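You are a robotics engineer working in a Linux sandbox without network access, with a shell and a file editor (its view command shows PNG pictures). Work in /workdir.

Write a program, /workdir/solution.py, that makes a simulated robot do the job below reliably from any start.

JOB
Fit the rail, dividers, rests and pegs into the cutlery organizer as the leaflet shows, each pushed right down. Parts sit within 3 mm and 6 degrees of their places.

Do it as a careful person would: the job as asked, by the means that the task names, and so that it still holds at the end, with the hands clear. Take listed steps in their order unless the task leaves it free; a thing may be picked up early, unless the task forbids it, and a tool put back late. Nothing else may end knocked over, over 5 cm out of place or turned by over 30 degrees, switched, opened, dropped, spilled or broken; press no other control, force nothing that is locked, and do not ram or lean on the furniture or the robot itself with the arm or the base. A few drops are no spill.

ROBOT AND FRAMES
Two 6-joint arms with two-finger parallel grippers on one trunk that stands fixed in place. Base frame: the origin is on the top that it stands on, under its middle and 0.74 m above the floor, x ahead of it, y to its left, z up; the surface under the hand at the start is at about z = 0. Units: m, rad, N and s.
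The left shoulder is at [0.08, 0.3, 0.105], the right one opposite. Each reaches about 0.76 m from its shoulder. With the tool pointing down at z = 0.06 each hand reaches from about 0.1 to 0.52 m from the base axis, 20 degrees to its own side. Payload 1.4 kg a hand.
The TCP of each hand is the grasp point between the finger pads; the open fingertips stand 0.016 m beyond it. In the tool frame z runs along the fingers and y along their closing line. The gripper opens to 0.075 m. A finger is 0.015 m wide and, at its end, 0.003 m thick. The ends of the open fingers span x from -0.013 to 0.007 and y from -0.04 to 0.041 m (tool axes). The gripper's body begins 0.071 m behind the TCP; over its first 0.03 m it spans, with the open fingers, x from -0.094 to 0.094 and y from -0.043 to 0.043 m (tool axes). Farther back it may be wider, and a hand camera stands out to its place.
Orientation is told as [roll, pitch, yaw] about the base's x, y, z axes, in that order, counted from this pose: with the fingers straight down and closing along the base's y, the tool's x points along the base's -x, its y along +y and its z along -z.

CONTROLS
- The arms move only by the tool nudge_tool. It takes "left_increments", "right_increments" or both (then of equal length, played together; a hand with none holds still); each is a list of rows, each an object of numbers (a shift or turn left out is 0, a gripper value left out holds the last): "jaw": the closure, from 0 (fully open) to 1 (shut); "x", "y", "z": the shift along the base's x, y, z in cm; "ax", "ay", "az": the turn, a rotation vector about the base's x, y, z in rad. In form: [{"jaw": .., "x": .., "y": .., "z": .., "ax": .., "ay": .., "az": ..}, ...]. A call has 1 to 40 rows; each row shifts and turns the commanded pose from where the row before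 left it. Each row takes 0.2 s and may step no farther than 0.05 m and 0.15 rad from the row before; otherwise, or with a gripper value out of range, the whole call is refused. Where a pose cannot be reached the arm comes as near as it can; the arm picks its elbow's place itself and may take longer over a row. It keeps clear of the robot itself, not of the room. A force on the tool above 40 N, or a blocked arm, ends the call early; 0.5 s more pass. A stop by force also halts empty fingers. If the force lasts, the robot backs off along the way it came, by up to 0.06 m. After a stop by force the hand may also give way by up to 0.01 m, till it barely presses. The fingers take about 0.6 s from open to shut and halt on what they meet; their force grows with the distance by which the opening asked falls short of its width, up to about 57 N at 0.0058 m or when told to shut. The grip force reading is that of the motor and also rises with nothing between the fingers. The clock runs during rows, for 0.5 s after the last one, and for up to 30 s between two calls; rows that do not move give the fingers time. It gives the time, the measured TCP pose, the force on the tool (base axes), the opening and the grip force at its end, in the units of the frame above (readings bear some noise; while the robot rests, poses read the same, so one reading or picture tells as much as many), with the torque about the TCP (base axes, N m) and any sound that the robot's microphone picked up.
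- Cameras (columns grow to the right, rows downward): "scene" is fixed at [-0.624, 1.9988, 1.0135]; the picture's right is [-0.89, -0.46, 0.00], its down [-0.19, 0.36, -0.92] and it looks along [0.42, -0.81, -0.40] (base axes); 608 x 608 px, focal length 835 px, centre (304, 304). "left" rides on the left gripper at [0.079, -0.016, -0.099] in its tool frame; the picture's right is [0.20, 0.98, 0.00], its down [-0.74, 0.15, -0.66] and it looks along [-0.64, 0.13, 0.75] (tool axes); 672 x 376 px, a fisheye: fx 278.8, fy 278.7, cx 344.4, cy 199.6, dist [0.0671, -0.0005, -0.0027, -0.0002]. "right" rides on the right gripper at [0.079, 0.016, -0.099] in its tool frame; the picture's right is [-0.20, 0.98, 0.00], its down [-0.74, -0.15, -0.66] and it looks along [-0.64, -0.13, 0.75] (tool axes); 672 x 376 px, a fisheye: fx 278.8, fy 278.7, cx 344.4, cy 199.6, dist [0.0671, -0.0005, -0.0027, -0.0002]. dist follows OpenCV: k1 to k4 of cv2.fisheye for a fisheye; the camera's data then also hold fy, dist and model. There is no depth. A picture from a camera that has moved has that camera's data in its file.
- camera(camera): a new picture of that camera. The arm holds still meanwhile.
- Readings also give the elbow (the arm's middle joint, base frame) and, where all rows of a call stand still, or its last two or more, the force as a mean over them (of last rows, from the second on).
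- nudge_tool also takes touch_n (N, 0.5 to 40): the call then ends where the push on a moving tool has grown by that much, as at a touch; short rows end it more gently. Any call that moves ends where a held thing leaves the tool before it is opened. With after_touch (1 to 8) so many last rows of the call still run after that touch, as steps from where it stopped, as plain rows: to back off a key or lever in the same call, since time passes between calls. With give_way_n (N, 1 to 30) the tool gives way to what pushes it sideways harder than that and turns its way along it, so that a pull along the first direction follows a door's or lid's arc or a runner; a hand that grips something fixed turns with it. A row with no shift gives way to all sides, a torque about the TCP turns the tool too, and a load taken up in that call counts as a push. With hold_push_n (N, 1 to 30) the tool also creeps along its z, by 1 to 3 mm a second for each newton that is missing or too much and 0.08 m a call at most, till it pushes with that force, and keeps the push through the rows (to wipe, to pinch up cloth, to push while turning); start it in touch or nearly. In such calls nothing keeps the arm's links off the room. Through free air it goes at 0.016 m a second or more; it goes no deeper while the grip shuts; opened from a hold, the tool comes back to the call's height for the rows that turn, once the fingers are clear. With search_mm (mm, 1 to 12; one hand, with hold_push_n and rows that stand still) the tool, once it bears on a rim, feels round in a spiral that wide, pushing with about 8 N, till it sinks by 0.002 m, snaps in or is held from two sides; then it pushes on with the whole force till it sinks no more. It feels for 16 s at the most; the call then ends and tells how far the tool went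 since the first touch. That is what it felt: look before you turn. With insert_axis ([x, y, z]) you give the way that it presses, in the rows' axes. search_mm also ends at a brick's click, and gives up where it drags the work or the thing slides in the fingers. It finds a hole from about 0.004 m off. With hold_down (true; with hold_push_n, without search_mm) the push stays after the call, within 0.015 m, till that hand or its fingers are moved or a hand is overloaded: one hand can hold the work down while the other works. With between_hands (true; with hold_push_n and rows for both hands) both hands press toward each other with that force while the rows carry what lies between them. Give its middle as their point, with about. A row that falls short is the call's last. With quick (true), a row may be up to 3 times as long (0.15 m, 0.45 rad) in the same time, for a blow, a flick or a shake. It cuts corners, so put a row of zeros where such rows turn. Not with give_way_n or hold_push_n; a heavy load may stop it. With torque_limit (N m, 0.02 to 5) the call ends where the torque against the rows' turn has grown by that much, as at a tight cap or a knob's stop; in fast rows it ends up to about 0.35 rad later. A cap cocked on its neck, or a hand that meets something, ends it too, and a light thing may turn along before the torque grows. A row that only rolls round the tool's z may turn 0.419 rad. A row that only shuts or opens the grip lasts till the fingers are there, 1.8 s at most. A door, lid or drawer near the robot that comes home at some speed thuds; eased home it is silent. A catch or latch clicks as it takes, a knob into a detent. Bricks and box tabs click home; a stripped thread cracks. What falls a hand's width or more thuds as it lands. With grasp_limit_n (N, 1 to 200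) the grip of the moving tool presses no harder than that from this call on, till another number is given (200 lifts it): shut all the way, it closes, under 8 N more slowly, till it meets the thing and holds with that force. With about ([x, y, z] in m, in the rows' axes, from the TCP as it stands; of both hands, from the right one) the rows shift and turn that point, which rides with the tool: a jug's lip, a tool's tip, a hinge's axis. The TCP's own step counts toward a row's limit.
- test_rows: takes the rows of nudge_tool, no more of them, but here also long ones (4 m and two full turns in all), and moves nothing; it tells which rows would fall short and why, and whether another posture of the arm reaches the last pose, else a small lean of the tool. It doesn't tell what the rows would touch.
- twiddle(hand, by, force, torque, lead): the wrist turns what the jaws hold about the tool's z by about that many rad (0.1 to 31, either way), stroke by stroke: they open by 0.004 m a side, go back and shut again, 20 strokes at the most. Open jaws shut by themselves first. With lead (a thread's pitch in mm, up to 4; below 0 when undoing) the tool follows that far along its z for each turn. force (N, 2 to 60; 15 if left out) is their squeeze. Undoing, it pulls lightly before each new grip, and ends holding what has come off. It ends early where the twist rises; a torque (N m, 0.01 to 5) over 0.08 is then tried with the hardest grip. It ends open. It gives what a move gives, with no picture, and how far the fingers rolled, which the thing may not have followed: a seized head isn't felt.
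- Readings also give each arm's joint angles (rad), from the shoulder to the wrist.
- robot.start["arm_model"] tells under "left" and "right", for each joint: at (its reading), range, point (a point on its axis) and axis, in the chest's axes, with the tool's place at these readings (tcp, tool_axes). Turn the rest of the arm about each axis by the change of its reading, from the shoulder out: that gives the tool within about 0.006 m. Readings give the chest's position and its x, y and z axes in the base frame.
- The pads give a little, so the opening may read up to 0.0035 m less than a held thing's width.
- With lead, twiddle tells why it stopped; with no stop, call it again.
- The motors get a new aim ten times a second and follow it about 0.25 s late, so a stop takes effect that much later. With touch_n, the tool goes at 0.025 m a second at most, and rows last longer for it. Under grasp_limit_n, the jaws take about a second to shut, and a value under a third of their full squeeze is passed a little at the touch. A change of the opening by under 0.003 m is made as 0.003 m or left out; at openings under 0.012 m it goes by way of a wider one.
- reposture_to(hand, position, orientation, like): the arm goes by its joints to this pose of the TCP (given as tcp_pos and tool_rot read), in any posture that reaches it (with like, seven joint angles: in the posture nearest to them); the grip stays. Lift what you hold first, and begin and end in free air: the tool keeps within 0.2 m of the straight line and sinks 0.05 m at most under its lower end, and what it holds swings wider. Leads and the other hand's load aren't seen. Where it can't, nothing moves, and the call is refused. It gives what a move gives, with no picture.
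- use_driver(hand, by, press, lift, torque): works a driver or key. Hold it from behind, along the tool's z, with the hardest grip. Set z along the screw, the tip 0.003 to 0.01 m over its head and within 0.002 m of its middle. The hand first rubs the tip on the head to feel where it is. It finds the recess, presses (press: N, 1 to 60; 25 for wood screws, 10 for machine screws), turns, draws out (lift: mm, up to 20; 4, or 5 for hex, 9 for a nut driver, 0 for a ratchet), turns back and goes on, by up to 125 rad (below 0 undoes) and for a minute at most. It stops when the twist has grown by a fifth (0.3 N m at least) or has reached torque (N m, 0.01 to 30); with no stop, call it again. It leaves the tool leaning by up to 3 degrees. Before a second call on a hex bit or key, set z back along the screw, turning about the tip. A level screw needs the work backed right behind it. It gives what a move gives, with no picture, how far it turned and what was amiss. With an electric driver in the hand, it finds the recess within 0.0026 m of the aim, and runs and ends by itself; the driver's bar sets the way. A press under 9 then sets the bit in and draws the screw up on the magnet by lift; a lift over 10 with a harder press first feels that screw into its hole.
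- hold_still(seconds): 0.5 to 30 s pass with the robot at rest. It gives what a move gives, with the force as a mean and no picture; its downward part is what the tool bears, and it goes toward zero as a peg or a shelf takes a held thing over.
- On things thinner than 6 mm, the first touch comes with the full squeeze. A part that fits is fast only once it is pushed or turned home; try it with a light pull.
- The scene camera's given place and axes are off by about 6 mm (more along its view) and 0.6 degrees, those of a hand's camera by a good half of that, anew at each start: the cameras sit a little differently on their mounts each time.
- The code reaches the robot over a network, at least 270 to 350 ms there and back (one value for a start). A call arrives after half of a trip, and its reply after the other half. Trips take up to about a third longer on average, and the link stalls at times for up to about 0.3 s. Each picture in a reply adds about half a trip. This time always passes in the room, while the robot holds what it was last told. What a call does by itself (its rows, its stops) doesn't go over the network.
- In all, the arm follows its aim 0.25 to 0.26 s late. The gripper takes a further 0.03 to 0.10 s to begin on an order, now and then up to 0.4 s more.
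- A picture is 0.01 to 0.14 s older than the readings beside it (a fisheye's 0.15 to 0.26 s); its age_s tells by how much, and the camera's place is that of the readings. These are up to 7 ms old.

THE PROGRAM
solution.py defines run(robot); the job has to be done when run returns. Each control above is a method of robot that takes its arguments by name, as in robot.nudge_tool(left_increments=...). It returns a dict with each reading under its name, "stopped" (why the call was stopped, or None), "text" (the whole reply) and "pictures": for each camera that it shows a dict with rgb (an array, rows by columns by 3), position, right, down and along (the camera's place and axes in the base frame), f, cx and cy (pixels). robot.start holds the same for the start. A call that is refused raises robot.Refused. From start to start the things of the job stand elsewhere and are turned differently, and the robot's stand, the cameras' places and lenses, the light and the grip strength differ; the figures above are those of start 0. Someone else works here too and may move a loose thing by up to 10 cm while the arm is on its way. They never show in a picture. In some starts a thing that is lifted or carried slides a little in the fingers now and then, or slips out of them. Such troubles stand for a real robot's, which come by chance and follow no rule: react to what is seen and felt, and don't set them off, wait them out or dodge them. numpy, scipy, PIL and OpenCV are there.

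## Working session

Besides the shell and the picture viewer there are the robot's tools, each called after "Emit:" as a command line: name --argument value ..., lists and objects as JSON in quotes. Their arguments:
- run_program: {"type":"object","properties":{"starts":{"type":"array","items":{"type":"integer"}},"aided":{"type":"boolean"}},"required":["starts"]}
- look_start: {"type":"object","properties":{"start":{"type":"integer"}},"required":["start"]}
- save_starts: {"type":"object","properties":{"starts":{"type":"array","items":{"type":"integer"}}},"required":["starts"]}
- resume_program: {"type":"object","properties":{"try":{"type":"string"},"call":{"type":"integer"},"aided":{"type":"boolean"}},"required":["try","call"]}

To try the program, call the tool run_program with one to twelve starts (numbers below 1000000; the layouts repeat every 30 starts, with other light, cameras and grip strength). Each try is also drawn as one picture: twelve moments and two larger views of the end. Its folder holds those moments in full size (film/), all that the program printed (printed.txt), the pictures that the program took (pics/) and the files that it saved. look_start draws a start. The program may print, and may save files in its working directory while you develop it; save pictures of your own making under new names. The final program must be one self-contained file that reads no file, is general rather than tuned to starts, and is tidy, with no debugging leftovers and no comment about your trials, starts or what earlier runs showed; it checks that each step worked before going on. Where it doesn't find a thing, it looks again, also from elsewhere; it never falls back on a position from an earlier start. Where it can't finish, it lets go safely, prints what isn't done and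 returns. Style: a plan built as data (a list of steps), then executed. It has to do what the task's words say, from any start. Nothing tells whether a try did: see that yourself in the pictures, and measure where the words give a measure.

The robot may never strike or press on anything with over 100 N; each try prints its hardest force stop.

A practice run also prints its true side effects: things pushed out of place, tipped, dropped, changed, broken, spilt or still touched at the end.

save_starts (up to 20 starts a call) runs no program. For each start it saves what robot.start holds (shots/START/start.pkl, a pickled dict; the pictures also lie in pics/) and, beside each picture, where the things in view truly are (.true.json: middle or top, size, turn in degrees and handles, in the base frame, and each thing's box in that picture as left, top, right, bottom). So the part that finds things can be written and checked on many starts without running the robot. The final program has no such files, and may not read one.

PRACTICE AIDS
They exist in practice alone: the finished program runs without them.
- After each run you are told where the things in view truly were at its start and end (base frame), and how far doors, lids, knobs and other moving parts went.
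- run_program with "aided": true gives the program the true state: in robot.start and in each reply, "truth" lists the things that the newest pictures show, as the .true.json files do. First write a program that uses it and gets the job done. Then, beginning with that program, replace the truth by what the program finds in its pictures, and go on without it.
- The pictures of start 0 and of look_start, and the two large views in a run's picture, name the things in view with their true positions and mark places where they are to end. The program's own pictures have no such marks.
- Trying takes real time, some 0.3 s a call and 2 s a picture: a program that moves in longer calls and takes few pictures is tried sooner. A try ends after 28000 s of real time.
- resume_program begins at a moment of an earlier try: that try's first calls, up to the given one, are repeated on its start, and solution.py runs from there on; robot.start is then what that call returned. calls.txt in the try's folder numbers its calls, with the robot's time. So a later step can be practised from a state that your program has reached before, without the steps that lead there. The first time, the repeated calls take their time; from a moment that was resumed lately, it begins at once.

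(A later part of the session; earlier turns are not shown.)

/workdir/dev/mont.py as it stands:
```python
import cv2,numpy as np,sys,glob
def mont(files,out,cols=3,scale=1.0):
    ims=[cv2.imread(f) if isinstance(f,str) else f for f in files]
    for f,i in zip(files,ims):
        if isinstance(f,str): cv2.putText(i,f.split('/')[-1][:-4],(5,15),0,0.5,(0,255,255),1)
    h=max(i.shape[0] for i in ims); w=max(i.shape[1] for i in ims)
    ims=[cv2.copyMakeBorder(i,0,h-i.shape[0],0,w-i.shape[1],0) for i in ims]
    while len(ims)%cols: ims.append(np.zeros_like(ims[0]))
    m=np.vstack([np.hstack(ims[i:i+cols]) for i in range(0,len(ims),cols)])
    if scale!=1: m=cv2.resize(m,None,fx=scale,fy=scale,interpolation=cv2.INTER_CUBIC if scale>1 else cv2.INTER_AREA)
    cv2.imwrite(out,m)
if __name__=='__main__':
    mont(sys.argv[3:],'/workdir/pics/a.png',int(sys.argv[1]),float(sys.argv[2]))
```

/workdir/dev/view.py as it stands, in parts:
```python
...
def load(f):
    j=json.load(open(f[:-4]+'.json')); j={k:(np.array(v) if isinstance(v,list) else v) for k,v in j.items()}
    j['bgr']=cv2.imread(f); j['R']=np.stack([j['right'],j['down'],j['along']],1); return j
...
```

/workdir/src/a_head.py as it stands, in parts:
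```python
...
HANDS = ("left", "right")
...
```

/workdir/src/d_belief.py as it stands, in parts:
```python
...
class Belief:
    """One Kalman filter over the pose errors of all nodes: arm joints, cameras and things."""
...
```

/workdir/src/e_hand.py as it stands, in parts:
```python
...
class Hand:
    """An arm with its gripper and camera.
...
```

```bash
cd /workdir && cat src/e_hand.py dev/x_common.py dev/lib.py dev/layouts.py dev/show.py
```

```text
# ---------------------------------------------------------------- arms

UPPER_ARM, FOREARM, WRIST, TOOL = 0.264, (0.245, 0.06), 0.074, np.array([0.044, 0, 0.1663])
DOWN = np.diag([-1.0, 1.0, -1.0])
JOINT_AXES = np.eye(3)[[2, 1, 1, 1, 0, 2]]
JOINT_PLACES = ((0, 0, 0), (0.02, 0, 0), (0, 0, UPPER_ARM), (FOREARM[0], 0, FOREARM[1]), (0, 0, -WRIST), (0, 0, 0))
JOINT_DOUBTS = np.array([1.0, 1.2, 1.2, 3.0, 1.5, 1.5]) * DEG
FLANGE = pose(DOWN @ TOOL, DOWN)
WANDER = 0.25 * DEG, 1.0 * MM


class Hand:
    """An arm with its gripper and camera.

    Joint angles are kept as turns about JOINT_AXES. A pose is "read" as the motors report it,
    or "true" as the belief has it; `aim` holds the joint angles that the robot was last told.
    """

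    def __init__(self, robot, belief, name):
        self.robot, self.name, self.side = robot, name, 1 if name == "left" else -1
        self.foot = np.array([0.06, 0.3 * self.side, 0.105])
        ranges = np.array(robot.start["arm_model"][name]["range"])
        self.low, self.high = np.sort([self._turns(column) for column in ranges.T], axis=0)
        self.chain = [Node(belief, None, pose(self.foot), (0.5 * DEG, 1.0 * DEG, 0.3 * DEG), 5 * MM)]
        for axis, doubt in zip(JOINT_AXES, JOINT_DOUBTS):
            self.chain.append(Node(belief, self.chain[-1], np.eye(4), axis * doubt + 0.05 * DEG, 0.4 * MM))
        self.tool = Node(belief, self.chain[-1], FLANGE, *WANDER)
        mount = turn(z=-self.side * 11.67 * DEG) @ turn(y=-41.07 * DEG) @ turn(z=90 * DEG)
        self.camera = Node(belief, self.tool, shift(0.0792, -0.0163 * self.side, -0.099) @ mount,
                           0.35 * DEG, (2 * MM, 2 * MM, 4.5 * MM))
        self.joints = None
        self.take(robot.start)
        self.aim = self.joints

    def _turns(self, angles):
        turn_, shoulder, _, elbow, bend, swing, roll = angles
        return np.array([-self.side * turn_, shoulder, elbow - math.pi / 2, bend - math.pi / 2,
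                         self.side * (swing - math.pi / 2), self.side * roll])

    def take(self, reply):
        """Follow the readings of a reply."""
        joints = self._turns(reply[self.name + "_joint angles"])
        if self.joints is not None:
            self.tool.fade(math.exp(-norm(joints - self.joints) / 0.8), *WANDER)
        self.joints = joints
        for node, link in zip(self.chain[1:], self._links(joints)):
            node.local = link
        self.read = self.forward(joints)
        self.opening = reply[self.name + "_gripper_width"]
        self.force = np.array(reply[self.name + "_ft_force"])

    @staticmethod
    def _links(joints):
        return [pose(place, axis * angle) for place, axis, angle in zip(JOINT_PLACES, JOINT_AXES, joints)]

    def forward(self, joints):
        return functools.reduce(np.matmul, self._links(joints), pose(self.foot)) @ FLANGE

    def true_pose(self, joints):
        frame = self.chain[0].frame
        for node, link in zip(self.chain[1:], self._links(joints)):
            frame = frame @ link @ node.error
        return frame @ FLANGE @ self.tool.error

    def backward(self, frame):
        """Joint angles for a read pose, or None beyond the arm's length."""
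        x, y, z = frame[:3, 3] - frame[:3, :3] @ TOOL - self.foot
        heading = math.atan2(y, x)
        hand = rotation((0, 0, -heading)) @ frame[:3, :3] @ DOWN
        pitch = math.atan2(hand[0, 2], hand[2, 2])
        out, up = math.hypot(x, y) - JOINT_PLACES[1][0] + WRIST * math.sin(pitch), z + WRIST * math.cos(pitch)
        forearm = math.hypot(*FOREARM)
        cosine = (out ** 2 + up ** 2 - UPPER_ARM ** 2 - forearm ** 2) / (2 * UPPER_ARM * forearm)
        if abs(cosine) > 0.97:
            return None
        bend = math.acos(cosine)
        shoulder = math.atan2(out, up) - math.atan2(forearm * math.sin(bend), UPPER_ARM + forearm * cosine)
        elbow = bend - math.pi / 2 + math.atan2(FOREARM[1], FOREARM[0])
        return np.array([heading, shoulder, elbow, pitch - shoulder - elbow,
                         math.asin(min(1, max(-1, -hand[1, 2]))), math.atan2(hand[1, 0], hand[1, 1])])

    def solve(self, goal, rounds=3):
        """Joint angles that truly bring the tool to `goal`, or None."""
        read = goal @ inverse(self.tool.frame) @ self.read
        for _ in range(rounds - 1):
            joints = self.backward(read)
            if joints is None:
                return None
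            read = goal @ inverse(self.true_pose(joints)) @ read
        return self.backward(read)

    def slack(self, joints):
        """How far the nearest joint is from its stop."""
        return -1.0 if joints is None else min((joints - self.low).min(), (self.high - joints).min())

    def play(self, path=(), jaw=None, pace=1.0, pause=0, **options):
        """Move the aim through a list of joint angles; tells whether the arm went all the way."""
        poses = [self.forward(self.aim)]
        for start, end in zip([self.aim, *path], path):
            count = 1
            while True:
                steps = [self.forward(joints) for joints in np.linspace(start, end, count + 1)]
                size = max(max(norm(b[:3, 3] - a[:3, 3]) / 0.04, norm(rotvec(b @ inverse(a))) / 0.13)
                           for a, b in zip(steps, steps[1:])) / pace
                if size <= 1:
                    break
                count = max(count + 1, math.ceil(count * size))
            poses += steps[1:]
        rows = [dict(zip(("x", "y", "z", "ax", "ay", "az"), map(float, (*(b - a)[:3, 3] * 100, *rotvec(b @ inverse(a))))))
                for a, b in zip(poses, poses[1:])] + [{"x": 0.0} for _ in range(pause)]
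        rows = rows or [{}]
        if jaw is not None:
            rows[0]["jaw"] = min(1.0, max(0.0, 1 - jaw / 0.0755))
        for first in range(0, len(rows), 40):
            self.reply = self.robot.nudge_tool(**{self.name + "_increments": rows[first:first + 40]}, **options)
            self.take(self.reply)
            if self.reply["stopped"] or "out of reach" in self.reply["text"]:
                self.aim = self.joints
                return False
        self.aim = path[-1] if len(path) else self.aim
        return True


# ---- experiment helpers
import pickle, time
np.set_printoptions(precision=2,suppress=True,linewidth=200)
class X:
    def __init__(s,robot):
        s.robot=robot; s.b=Belief(); s.h={n:Hand(robot,s.b,n) for n in HANDS}; s.things=[]; s.log=[]
        T={}
        for t in robot.start['truth']: T.setdefault(t['name'],[]).append(t)
        s.T=T; y0=T['cross rail'][0]['centre'][1]-0.38; o=T['cutlery organizer'][0]
        fl=((1e-4,1e-4,0.02),(0.005,0.005,1e-5)); tight=(0.2*DEG,0.2*MM)
        s.tray=s.add('tray',TRAY,None,flat(*o['centre'][:2],o['yaw']*DEG),*fl)
        s.rack=s.add('rack',RACK,None,shift(0.305,y0+0.32),*fl)
        s.board=s.add('board',BOARD,None,shift(0.305,y0-0.32),*fl)
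        s.rail=s.add('rail',RAIL,s.rack,shift(0.055,0.06,0.006),*tight)
        s.long=[s.add('long',LONG_DIVIDER,s.rack,shift(0,y*MM,0.006),*tight) for y in RACK_SLOTS[:3]]
        s.short=[s.add('short',SHORT_DIVIDER,s.board,shift(0.088,y,0.006),*tight) for y in(0.035,-0.035)]
        s.pegs=[s.add('peg',PEG,s.board,shift(x,y,0.016),*tight) for x in(-0.045,0.01) for y in(0.055,0,-0.055)]
        for n in HANDS: s.fingers(Picture(robot.start['pictures'][n]),s.h[n])
    def add(s,name,shape,parent,local,a,b):
        t=Thing(s.b,name,shape,parent,local,a,b); s.things.append(t); return t
    def fingers(s,pic,h):
        g,H=s.b.relation(h.camera,h.tool); D=s.b.doubt(H)+spread(np.eye(4),0.02*DEG,0.1*MM)
        f=fit_model(pic,[(FINGERTIPS,np.eye(4))],g,D,UP); s.b.absorb(H,D,twist(f.frame@inverse(g)),f.information)
        print('fingers',h.name,'%.2f'%f.support,twist(h.camera.error)*1000)
    def pic(s,h):
        d=s.robot.camera(camera=h.name)['pictures'][h.name]; p=Picture(d); p.cover_gripper(h.camera.local@h.camera.error,h.opening)
        s.log.append(dict(hand=h.name,data=d,opening=h.opening,mount=h.camera.local@h.camera.error,cam=h.camera.frame,joints=h.joints,things=[(t.name,t.frame) for t in s.things]))
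        return p
    def measure(s,p,h,t,group=True,show=True):
        mem=[t]+[u for u in s.things if u.parent is t and group]; back=inverse(h.camera.frame)
        g,H=s.b.relation(h.camera,t); D=s.b.doubt(H)+spread(np.eye(4),0.03*DEG,0.1*MM)
        f=fit_model(p,[(u.shape,inverse(t.frame)@u.frame) for u in mem],g,D,back[:3,2],[(u.shape,back@u.frame) for u in s.things if u not in mem])
        ok=f.support>0.5 and f.count>40
        if ok: s.b.absorb(H,D,twist(f.frame@inverse(g)),f.information)
        if show: print('  fit',t.name,'%.2f %d cost %.1f'%(f.support,f.count,f.cost),twist(inverse(g)@f.frame)*1000,'' if ok else 'REJECT')
        s.log[-1].update(cam=h.camera.frame,things=[(t.name,t.frame) for t in s.things])
        return f
    def go(s,h,goal,**kw):
        q=h.solve(goal)
        if h.slack(q)<0.01: print('UNREACHABLE',goal[:3,3],q); s.save(); raise SystemExit
        ok=h.play([q],**kw)
        if not ok: print(h.reply['stopped'],h.reply['text'][:300])
    def save(s): pickle.dump(s.log,open('log.pkl','wb'))
def tool(x,y,z,yaw=0,tilt=0): return flat(x,y,yaw,z)@turn(y=-tilt)@pose(turn=DOWN)
def err(h,goal): d=twist(inverse(goal)@h.tool.frame); return np.r_[(h.tool.frame[:3,3]-goal[:3,3])*1000,np.degrees(goal[:3,:3]@d[:3])]
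def line(h,goal,n=None):
    """joint path along a straight line from the aim's true pose"""
    a=h.true_pose(h.aim); d=goal[:3,3]-a[:3,3]; rv=rotvec(goal@inverse(a)); n=n or max(1,math.ceil(norm(d)/0.02))
    return [h.solve(pose(a[:3,3]+d*k/n,rotation(rv*k/n)@a[:3,:3])) for k in range(1,n+1)]
def rel(part,seat):
    d=twist(inverse(seat)@part.frame); return np.r_[d[3:]*1000,np.degrees(d[:3])]
def pick(e,h,part,grip,opening,fixture,lift=0.04,back=0.05):
    g=lambda: part.frame@grip
    e.go(h,shift(z=back)@g(),jaw=opening,pause=2); e.measure(e.pic(h),h,fixture)
    h.play(line(h,shift(z=0.02)@g()),pause=2); e.measure(e.pic(h),h,fixture)
    h.play(line(h,g()),pause=2); e.measure(e.pic(h),h,fixture); print('grasp err',err(h,g()))
    h.play(jaw=0); print('width',h.opening,h.reply[h.name+'_grasp_force'],h.force)
    p=e.pic(h); e.measure(p,h,fixture)
    part.hang_on(h.tool); part.blur(1*DEG,0.5*MM)
    h.play(line(h,shift(z=lift)@h.tool.frame),pause=2,pace=0.4); p=e.pic(h); e.measure(p,h,fixture); e.measure(p,h,part)
    print('in hand',twist(inverse(grip)@inverse(part.local@part.error))*1000)
def hover(e,h,part,fixture,target,rounds=2,tol=0.6):
    for i in range(rounds+1):
        goal=target()@inverse(part.local@part.error); q=h.solve(goal)
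        h.play([q] if i==0 else [h.aim+0.8*(q-h.joints)],pause=2)
        p=e.pic(h); e.measure(p,h,fixture,show=False); e.measure(p,h,part,show=False)
        r=rel(part,target()); print('   hover',r)
        if norm(r[:2])<tol: break
import sys,glob,pickle,json,time,os
import numpy as np,cv2
np.set_printoptions(precision=3,suppress=True,linewidth=170)
for _f in sorted(glob.glob('/workdir/src/*.py')): exec(compile(open(_f).read(),_f,'exec'))
sys.path.insert(0,'/workdir/dev')
from mont import mont
def loadpic(f):
    j=json.load(open(f[:-4]+'.json')); j['rgb']=cv2.imread(f)[...,::-1]; return Picture(j)
def overlay(pic,items,k=1.5,gamma=0.75,crop=None,label=None):
    im=(255*(pic.rgb[...,::-1]/255.)**gamma).astype(np.uint8); im=np.ascontiguousarray(im)
    cs,_=cv2.findContours(pic.blind,cv2.RETR_LIST,cv2.CHAIN_APPROX_NONE); cv2.drawContours(im,cs,-1,(160,80,0),1)
    im=cv2.resize(im,None,fx=k,fy=k,interpolation=cv2.INTER_CUBIC)
    for it in items:
        shape,frame,col=it[:3]; up=it[3] if len(it)>3 else frame[:3,2]; scr=it[4] if len(it)>4 else ()
        c=Contour(pic,shape if isinstance(shape,list) else [(shape,np.eye(4))],frame,up,scr,700)
        for (u,v),sg in zip((pic.project(carry(frame,c.places))+0.5)*k-0.5,c.signed):
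            cv2.circle(im,(int(round(u)),int(round(v))),1 if k>=2 else 0,col,-1)
            if k<2: im[int(round(v)):int(round(v))+2,int(round(u))]=col
    if crop: x0,y0,x1,y1=[int(v*k) for v in crop]; im=im[y0:y1,x0:x1].copy()
    if label: cv2.putText(im,label,(5,15),0,0.5,(0,255,255),1)
    return im
def ortho(pic,frame,org,ex,ey,xr,yr,res=0.4,grid=10,gamma=0.75):
    """rectify on a plane of the object frame (mm)"""
    xs=np.arange(xr[0],xr[1],res); ys=np.arange(yr[1],yr[0],-res)
    X,Y=np.meshgrid(xs,ys); P=(np.array(org)+X[...,None]*np.array(ex)+Y[...,None]*np.array(ey))*MM
    m=pic.project(carry(frame,P)).astype(np.float32)
    im=cv2.remap(np.ascontiguousarray((255*(pic.rgb[...,::-1]/255.)**gamma).astype(np.uint8)),m[...,0],m[...,1],cv2.INTER_CUBIC)
    for x in np.arange(np.ceil(xr[0]/grid),xr[1]/grid)*grid:
        u=int(round((x-xr[0])/res))
        if round(x/grid)%2==0: cv2.putText(im,'%d'%round(x),(u-12,12),0,0.35,(0,255,255))
        for y in np.arange(np.ceil(yr[0]/grid),yr[1]/grid)*grid:
            cv2.circle(im,(u,int(round((yr[1]-y)/res))),1,(0,0,255),-1)
    for y in np.arange(np.ceil(yr[0]/grid),yr[1]/grid)*grid:
        if round(y/grid)%2==0: cv2.putText(im,'%d'%round(y),(0,int(round((yr[1]-y)/res))+4),0,0.35,(0,255,255))
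    return im

I4=np.eye(4)
def tune(build,v0,views,sig=3.0,reaches=(5,4,3,2.5,2,1.5,1.5),names=None,start=None):
    """build(v)->model; views: list of [pic, frame, doubt, up, screens]; refines v and the frames"""
    from scipy.spatial import cKDTree
    v=np.array(v0,float); n=len(v); G=[w[1].copy() for w in views]
    for w,f in zip(views,start or []): w[1]=f
    for reach in reaches:
        M=build(v); Ms=[build(v+1e-3*np.eye(n)[k]) for k in range(n)]
        A=np.diag(np.ones(n)/np.array(sig)**2); b=-A@(v-v0); keep=[]; sup=[]
        for w,g in zip(views,G):
            pic,fr,D,up,scr=w[:5]
            c=Contour(pic,M,fr,up,scr,900)
            if len(c.places)<12: keep.append(None); continue
            px,nr,mo=c.at(fr); off,cl=pic.find_edges(px,nr,c.signed,c.layer,reach)
            Jp=np.einsum('ni,nij->nj',nr,mo); Jv=np.zeros((len(px),n))
            for k,m in enumerate(Ms):
                pl=np.vstack([carry(l,sh.outline(inverse(fr@l)[:3,3],inverse(fr@l)[:3,:3]@up)[0]) for sh,l in m])
                d,i=cKDTree(pl).query(c.places); Jv[:,k]=np.where(d<1e-5,((pic.project(carry(fr,pl[i]))-px)*nr).sum(1)/1e-3,0)
            W=cl/(1+(off/(0.45*reach))**2)**2/(0.25*reach)**2*0.3; Pi=np.linalg.inv(D)
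            App=Jp.T@(Jp*W[:,None])+Pi; Apv=Jp.T@(Jv*W[:,None]); bp=Jp.T@(W*off)-Pi@twist(fr@inverse(g))
            K=np.linalg.solve(App,Apv); A+=Jv.T@(Jv*W[:,None])-Apv.T@K; b+=Jv.T@(W*off)-K.T@bp; keep.append((np.linalg.solve(App,bp),K))
            sup.append(np.mean(np.minimum(2*cl,1)*np.exp(-0.5*(off/0.6)**2)))
        dv=np.linalg.solve(A,b); v+=dv
        for w,k in zip(views,keep):
            if k is not None: w[1]=untwist(k[0]-k[1]@dv)@w[1]
    sd=np.sqrt(np.diag(np.linalg.inv(A)))
    print('support',np.round(np.percentile(sup,[0,10,50,100]),2)); print(' '.join('%s=%.2f(%.2f)'%(names[i] if names else i,v[i],sd[i]) for i in range(n)))
    return v
import json,glob,pickle,numpy as np
def layout(s):
    T=[]
    for f in glob.glob(f'/workdir/shots/{s}/pics/*.true.json'):
        for t in json.load(open(f))['things']:
            if not any(u['name']==t['name'] and u['centre']==t['centre'] for u in T): T.append(t)
    by=lambda n:[t for t in T if t['name']==n]
    if by('cross rail'): c=by('cross rail')[0]['centre']; x0,y0=c[0]-0.055,c[1]-0.38
    else: c=by('long divider')[0]['centre']; x0=c[0]; y0=None
    return dict(x0=x0,y0=y0,tray=by('cutlery organizer')[0],rests=by('cutlery rest'),other=[t for t in T if t['name'] not in('cross rail','long divider','short divider','dish peg','cutlery rest','cutlery organizer')])
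if __name__=='__main__':
  for s in range(30):
    L=layout(s); t=L['tray']; a=np.radians(t['yaw']); far=t['centre'][0]+0.191*abs(np.cos(a))+0.131*abs(np.sin(a))
    print(s,'%.3f %.2f'%(L['x0'],L['y0']),t['centre'][:2],t['yaw'],'far %.3f'%far,[(o['name'][:7],o['centre'][:2],o['yaw']) for o in L['other']],'|',[(*r['centre'],r['yaw'],r['tilt']) for r in L['rests']])
from lib import *
SH=dict(tray=TRAY,rack=RACK,board=BOARD,rail=RAIL,long=LONG_DIVIDER,short=SHORT_DIVIDER,peg=PEG,rest=REST)
def draw(L,i,k=1.3,crop=None,lines=True):
    e=L[i]; p=Picture(e['data']); p.cover_gripper(e['mount'],e['opening']); C=inverse(e['cam'])
    al=[(SH[n.split()[0]] if n.split()[0] in SH else None,C@f) for n,f in e['things']]
    return overlay(p,[(s,f,(0,255,0) if j<3 else(0,0,255),C[:3,2],al[:j]+al[j+1:]) for j,(s,f) in enumerate(al)] if lines else [],k=k,crop=crop,label=str(i))
if __name__=='__main__':
    run=sys.argv[1]; L=pickle.load(open(glob.glob(f'runs/{run}*/log.pkl')[0],'rb')); print(len(L))
    k=float(sys.argv[2]); crop=eval(os.environ.get('CROP','None'))
    mont([draw(L,int(i.rstrip('r')),k,crop,not i.endswith('r')) for i in sys.argv[3:]],'pics/a.png',int(os.environ.get('COLS',2)))
```

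```bash
cd /workdir && python3 dev/layouts.py; cat dev/x3.py dev/x2.py; cat dev/mk.sh dev/mont.py; ls runs
```

```text
0 0.305 0.20 [0.303, 0.211] -73.0 far 0.484 [] | [(0.14, -0.092, 0.009, -75.0, 90), (0.087, -0.153, 0.02, 177.0, 0), (0.249, -0.264, 0.02, -14.0, 0)]
1 0.305 0.30 [0.33, 0.299] 91.0 far 0.464 [] | [(0.14, 0.182, 0.02, 13.0, 0), (0.112, 0.054, 0.02, -101.0, 0), (0.049, -0.12, 0.02, 75.0, 0)]
2 0.305 -0.10 [0.28, -0.05] -5.0 far 0.482 [] | [(0.193, -0.295, 0.009, -169.0, 90), (0.2, -0.42, 0.025, -90.0, 0), (0.181, -0.589, 0.02, -93.0, 0)]
3 0.305 -0.20 [0.304, -0.179] -87.0 far 0.445 [] | [(0.135, -0.419, 0.02, -154.0, 0), (0.106, -0.615, 0.02, -155.0, 0), (0.196, -0.674, 0.02, 17.0, 0)]
4 0.305 -0.20 [0.326, -0.191] 82.0 far 0.482 [] | [(0.152, -0.457, 0.02, 63.0, 0), (0.016, -0.426, 0.02, -123.0, 0), (0.016, -0.561, 0.02, -34.0, 0)]
5 0.305 -0.20 [0.333, -0.186] -92.0 far 0.471 [] | [(0.14, -0.436, 0.009, 87.0, 90), (0.037, -0.468, 0.02, 150.0, 0), (0.058, -0.542, 0.02, -48.0, 0)]
6 0.305 0.25 [0.331, 0.26] -91.0 far 0.465 [('leaflet', [0.605, 0.236], -91.0)] | [(0.095, -0.087, 0.02, 114.0, 0), (0.139, -0.198, 0.02, -149.0, 0)]
7 0.305 0.30 [0.322, 0.32] -81.0 far 0.481 [] | [(0.154, 0.051, 0.02, 58.0, 0), (0.2, -0.02, 0.025, -90.0, 0), (0.268, -0.166, 0.02, 57.0, 0)]
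8 0.305 0.10 [0.281, 0.112] -99.0 far 0.440 [('leaflet', [0.571, 0.142], -92.0)] | [(0.12, -0.149, 0.02, -106.0, 0), (0.299, -0.36, 0.02, -143.0, 0)]
9 0.305 0.30 [0.279, 0.29] -95.0 far 0.426 [] | [(0.2, 0.04, 0.025, -90.0, 0), (0.093, -0.027, 0.02, 159.0, 0), (0.202, -0.169, 0.02, -28.0, 0)]
10 0.305 0.10 [0.309, 0.089] 76.0 far 0.482 [] | [(0.013, -0.12, 0.02, 58.0, 0), (0.2, -0.22, 0.025, -90.0, 0), (0.273, -0.368, 0.02, 46.0, 0)]
11 0.255 0.25 [0.275, 0.243] -91.0 far 0.409 [('leaflet', [0.55, 0.29], -89.0)] | [(-0.033, 0.113, 0.02, 119.0, 0), (0.097, -0.018, 0.009, -97.0, 90)]
12 0.305 0.20 [0.316, 0.219] -85.0 far 0.463 [] | [(0.196, -0.004, 0.009, -20.0, 90), (0.163, -0.103, 0.02, 83.0, 0), (0.277, -0.266, 0.02, 160.0, 0)]
13 0.305 0.20 [0.307, 0.194] -85.0 far 0.454 [] | [(0.071, 0.058, 0.02, -13.0, 0), (0.2, -0.12, 0.025, -90.0, 0), (0.244, -0.235, 0.02, -117.0, 0)]
14 0.305 -0.20 [0.271, -0.185] -93.0 far 0.412 [('leaflet', [0.571, -0.1], -95.0)] | [(0.068, -0.422, 0.02, 7.0, 0), (0.052, -0.565, 0.02, 105.0, 0), (0.269, -0.667, 0.02, -124.0, 0)]
15 0.305 0.30 [0.315, 0.315] 97.0 far 0.468 [] | [(0.031, 0.112, 0.02, 151.0, 0), (0.2, -0.02, 0.025, -90.0, 0), (0.093, -0.016, 0.02, -5.0, 0)]
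16 0.305 0.20 [0.267, 0.205] -92.0 far 0.405 [] | [(0.2, -0.06, 0.025, -90.0, 0), (0.149, -0.136, 0.02, 162.0, 0), (0.08, -0.146, 0.02, -22.0, 0)]
17 0.305 0.20 [0.344, 0.195] -94.0 far 0.488 [] | [(0.161, -0.059, 0.02, 137.0, 27), (0.148, -0.149, 0.02, 165.0, 0), (0.261, -0.323, 0.02, -80.0, 0)]
18 0.305 0.00 [0.325, 0.003] -86.0 far 0.469 [('leaflet', [0.601, -0.016], -90.0)] | [(0.004, -0.121, 0.02, 80.0, 0), (0.193, -0.48, 0.02, -177.0, 0)]
19 0.305 0.15 [0.291, 0.159] -95.0 far 0.438 [] | [(0.2, -0.11, 0.025, -90.0, 0), (0.077, -0.059, 0.02, -124.0, 0), (0.238, -0.337, 0.02, -153.0, 0)]
20 0.305 0.30 [0.337, 0.3] -94.0 far 0.481 [] | [(0.009, 0.121, 0.02, -34.0, 0), (0.2, -0.02, 0.025, -90.0, 0), (0.104, -0.037, 0.02, -59.0, 0)]
21 0.305 0.10 [0.294, 0.119] -102.0 far 0.462 [] | [(0.036, -0.08, 0.02, 38.0, 0), (0.119, -0.132, 0.02, -177.0, 0), (0.239, -0.4, 0.02, 174.0, 0)]
22 0.305 0.10 [0.313, 0.095] -95.0 far 0.460 [] | [(0.129, -0.169, 0.009, -57.0, 90), (0.025, -0.093, 0.02, 26.0, 0), (0.264, -0.388, 0.02, -155.0, 0)]
23 0.255 -0.25 [0.293, -0.241] -91.0 far 0.427 [] | [(0.017, -0.458, 0.02, -93.0, 0), (0.15, -0.57, 0.025, -90.0, 0), (-0.008, -0.629, 0.02, 163.0, 0)]
24 0.305 0.30 [0.334, 0.313] -85.0 far 0.481 [] | [(0.113, 0.174, 0.02, -163.0, 0), (0.054, 0.115, 0.02, 39.0, 0), (0.087, -0.116, 0.02, -64.0, 0)]
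25 0.305 0.10 [0.325, 0.111] -89.0 far 0.459 [] | [(0.243, -0.106, 0.009, 175.0, 90), (0.114, -0.149, 0.02, 80.0, 0), (0.326, -0.39, 0.02, -129.0, 0)]
26 0.305 0.15 [0.331, 0.18] -89.0 far 0.465 [] | [(0.124, -0.032, 0.02, -59.0, 0), (0.122, -0.138, 0.02, 151.0, 0), (0.146, -0.252, 0.02, 64.0, 0)]
27 0.305 0.25 [0.33, 0.261] -92.0 far 0.468 [] | [(0.142, 0.051, 0.02, -125.0, 0), (0.13, -0.09, 0.009, 110.0, 90), (0.0, -0.103, 0.02, 136.0, 0)]
28 0.305 0.20 [0.335, 0.186] -89.0 far 0.469 [] | [(0.085, -0.056, 0.02, 149.0, 0), (0.061, -0.138, 0.02, -16.0, 0), (0.233, -0.272, 0.02, 59.0, 0)]
29 0.305 -0.20 [0.271, -0.205] -89.0 far 0.405 [] | [(0.061, -0.47, 0.02, -20.0, 0), (0.2, -0.52, 0.025, -90.0, 0), (0.242, -0.647, 0.009, 0.0, 90)]
def run(robot):
    e=X(robot); h=e.h['left']; y=e.rack.frame[1,3]
    e.go(h,tool(0.28,y-0.1,0.15,0,0.15),pause=2); p=e.pic(h); e.measure(p,h,e.tray); e.measure(p,h,e.rack)
    def report(tag,part,seat):
        z=rel(part,seat()); p=e.pic(h); e.tray.blur((0,0,0.1*DEG),(0.3*MM,0.3*MM,0)); f=e.measure(p,h,e.tray,show=False); part.blur(0.1*DEG,0.1*MM); g=e.measure(p,h,part,show=False)
        print(tag,'read',z,'seen',rel(part,seat()),'F',h.force,'%.2f %.2f %d'%(f.support,g.support,g.count),'tray',(e.tray.frame[:2,3]*1000).round(1),h.reply['stopped'] or '')
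    def insert(part,seat,steps):
        hover(e,h,part,e.tray,lambda:shift(z=0.06)@seat(),0)
        hover(e,h,part,e.tray,lambda:shift(z=0.048)@seat(),3,0.5)
        for z in steps:
            a=h.true_pose(h.aim); z0=(a@part.local@part.error)[2,3]-seat()[2,3]
            h.play(line(h,shift(z=z*MM-z0)@a),pause=2,pace=0.3); report('  z%+d'%z,part,seat)
            if h.force[2]>10: break
        h.play(jaw=0.025); part.hang_on(e.tray); part.blur(0.5*DEG,1*MM); h.play(line(h,shift(z=0.05)@h.tool.frame),pause=2)
        p=e.pic(h); e.measure(p,h,e.tray,False); e.measure(p,h,part); print('final',rel(part,seat()))
    pick(e,h,e.rail,tool(-0.02,0,0.040,0,0.3),0.03,e.rack,lift=0.075)
    z=h.tool.frame[2,3]
    h.play([h.solve(tool(0.28,y+0.04,z,0,0.3)),h.solve(tool(0.30,0.3,z,-0.8,0.3))])
    insert(e.rail,lambda:e.tray.frame@shift(0,0.062,0.015),(41,37,28,15,5,-1,-4))
    for k in (0,1):
        part=e.long[k]
        pick(e,h,part,tool(0.0,0,0.040,0,0.3),0.03,e.rack,lift=0.075)
        insert(part,lambda:e.tray.frame@flat(SLOTS[2-k]*MM,0,90*DEG,0.015),(41,37,28,24,19,15,5,-1,-4))
    e.save()
def run(robot):
    e=X(robot); h=e.h['right']; y=e.board.frame[1,3]
    e.go(h,tool(0.28,y,0.15,0,0.15),pause=2); e.measure(e.pic(h),h,e.board)
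    peg=e.pegs[1]
    pick(e,h,peg,tool(0,0,0.055,0,0.25),0.04,e.board)
    seat=lambda: e.board.frame@shift(-0.105,0,0.016)
    def report(tag):
        z=rel(peg,seat()); p=e.pic(h); e.measure(p,h,e.board,show=False); peg.blur(0.3*DEG,0.2*MM); e.measure(p,h,peg,show=False)
        print(tag,'by readings',z,'seen',rel(peg,seat()),'F',h.force,'t',h.reply['time'],h.reply['stopped'])
    hover(e,h,peg,e.board,lambda:shift(z=0.03)@seat(),0)
    for mode,off in (('plain',(0,0)),('plain',(1.5,0)),('wig',(1.5,0)),('wig',(0,2)),('wig',(-2,-2)),('search',(1.5,0)),('search',(-2,2))):
        print('=====',mode,off)
        hover(e,h,peg,e.board,lambda:shift(off[0]*MM,off[1]*MM,0.014)@seat())
        a=h.true_pose(h.aim); z0=rel(peg,seat())[2]*MM
        if mode=='plain':
            for z in (0.008,0.004,-0.002,-0.010):
                h.play([h.solve(shift(z=z-z0)@a)],pause=1); report('  z%+.0f'%(z*1000))
        if mode=='wig':
            path=[h.solve(shift(z=0.008-z0)@a)]
            for k in range(24):
                r=(1+3*k/24)*MM; path.append(h.solve(shift(r*math.cos(k*1.05),r*math.sin(k*1.05),0.006-z0)@a))
            h.play(path+[h.solve(shift(z=0.005-z0)@a)],pause=1); report('  wiggled')
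        if mode=='search':
            h.play([h.solve(shift(z=0.011-z0)@a)]); t=time.time()
            h.play(pause=3,hold_push_n=8,search_mm=5,insert_axis=[0,0,-1]); print(time.time()-t,[l for l in h.reply['text'].split('\n') if not l.startswith(('left_','right_','chest'))]); report('  searched'); h.aim=h.joints
        h.play(line(h,shift(z=0.02)@h.tool.frame))
    e.save()
#!/bin/bash
# usage: dev/mk.sh [experiment.py]
cd /workdir; cat src/*.py $1 > solution.py; python3 -m py_compile solution.py && wc -l solution.py
import cv2,numpy as np,sys,glob
def mont(files,out,cols=3,scale=1.0):
    ims=[cv2.imread(f) if isinstance(f,str) else f for f in files]
    for f,i in zip(files,ims):
        if isinstance(f,str): cv2.putText(i,f.split('/')[-1][:-4],(5,15),0,0.5,(0,255,255),1)
    h=max(i.shape[0] for i in ims); w=max(i.shape[1] for i in ims)
    ims=[cv2.copyMakeBorder(i,0,h-i.shape[0],0,w-i.shape[1],0) for i in ims]
    while len(ims)%cols: ims.append(np.zeros_like(ims[0]))
    m=np.vstack([np.hstack(ims[i:i+cols]) for i in range(0,len(ims),cols)])
    if scale!=1: m=cv2.resize(m,None,fx=scale,fy=scale,interpolation=cv2.INTER_CUBIC if scale>1 else cv2.INTER_AREA)
    cv2.imwrite(out,m)
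if __name__=='__main__':
    mont(sys.argv[3:],'/workdir/pics/a.png',int(sys.argv[1]),float(sys.argv[2]))
003_start2
004_start0
005_start26
005_start9
006_start26
007_start26
008_start26
009_start12
```

View /workdir/start0/pics/000_scene.png

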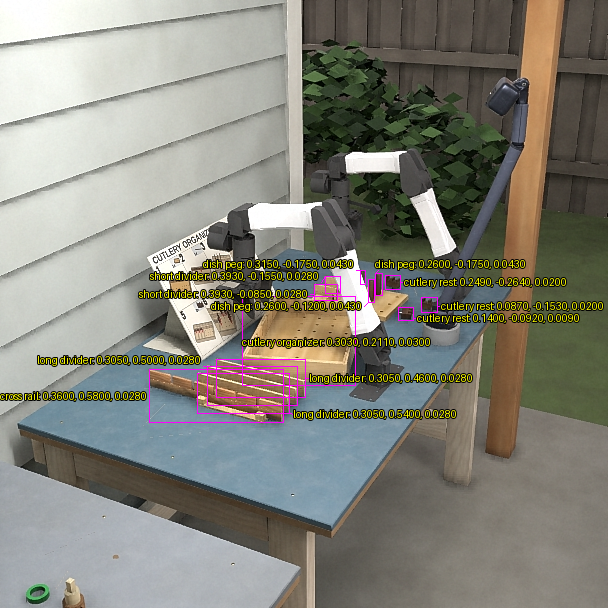

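```bash
cd /workdir && python3 - <<'E'
import pickle,json,glob,numpy as np
np.set_printoptions(precision=3,suppress=True,linewidth=170)
exec(open('dev/lib.py').read())
class R: pass
r=R(); r.start=pickle.load(open('shots/0/start.pkl','rb'))
for n in HANDS:
    h=Hand(r,Belief(),n); print(h.low,h.high,h.joints)
from collections import Counter
c=Counter()
for s in range(30):
    T={}
    for f in glob.glob(f'shots/{s}/pics/*.true.json'):
        for t in json.load(open(f))['things']: T[(t['name'],tuple(t['centre']))]=t
    for (n,_),t in T.items():
        if n not in('cutlery rest','cutlery organizer','leaflet'): c[(n,t['yaw'],tuple(t['size']))]+=1
print(c)
print([ (k,v) for k,v in json.load(open('shots/0/pics/000_scene.true.json')).items() if k!='things'])
mont([f'shots/{s}/pics/000_scene.png' for s in (1,2,7,11,17,23)],'pics/a.png',3,0.55)
E
```

```text
[-3.019 -1.536 -1.536 -3.107 -1.536 -2.059] [ 2.583  2.059  1.484 -0.035  1.536  2.059] [-0.003  0.435 -0.302 -0.126 -0.007  0.009]
[-2.583 -1.536 -1.536 -3.107 -1.536 -2.059] [ 3.019  2.059  1.484 -0.035  1.536  2.059] [ 0.005  0.433 -0.3   -0.14   0.005 -0.009]
Counter({('dish peg', -90.0, (0.018, 0.018, 0.076)): 179, ('long divider', 0.0, (0.248, 0.006, 0.044)): 90, ('short divider', 0.0, (0.073, 0.006, 0.044)): 60, ('cross rail', 0.0, (0.368, 0.006, 0.044)): 30})
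[('time_s', 0.0)]
```

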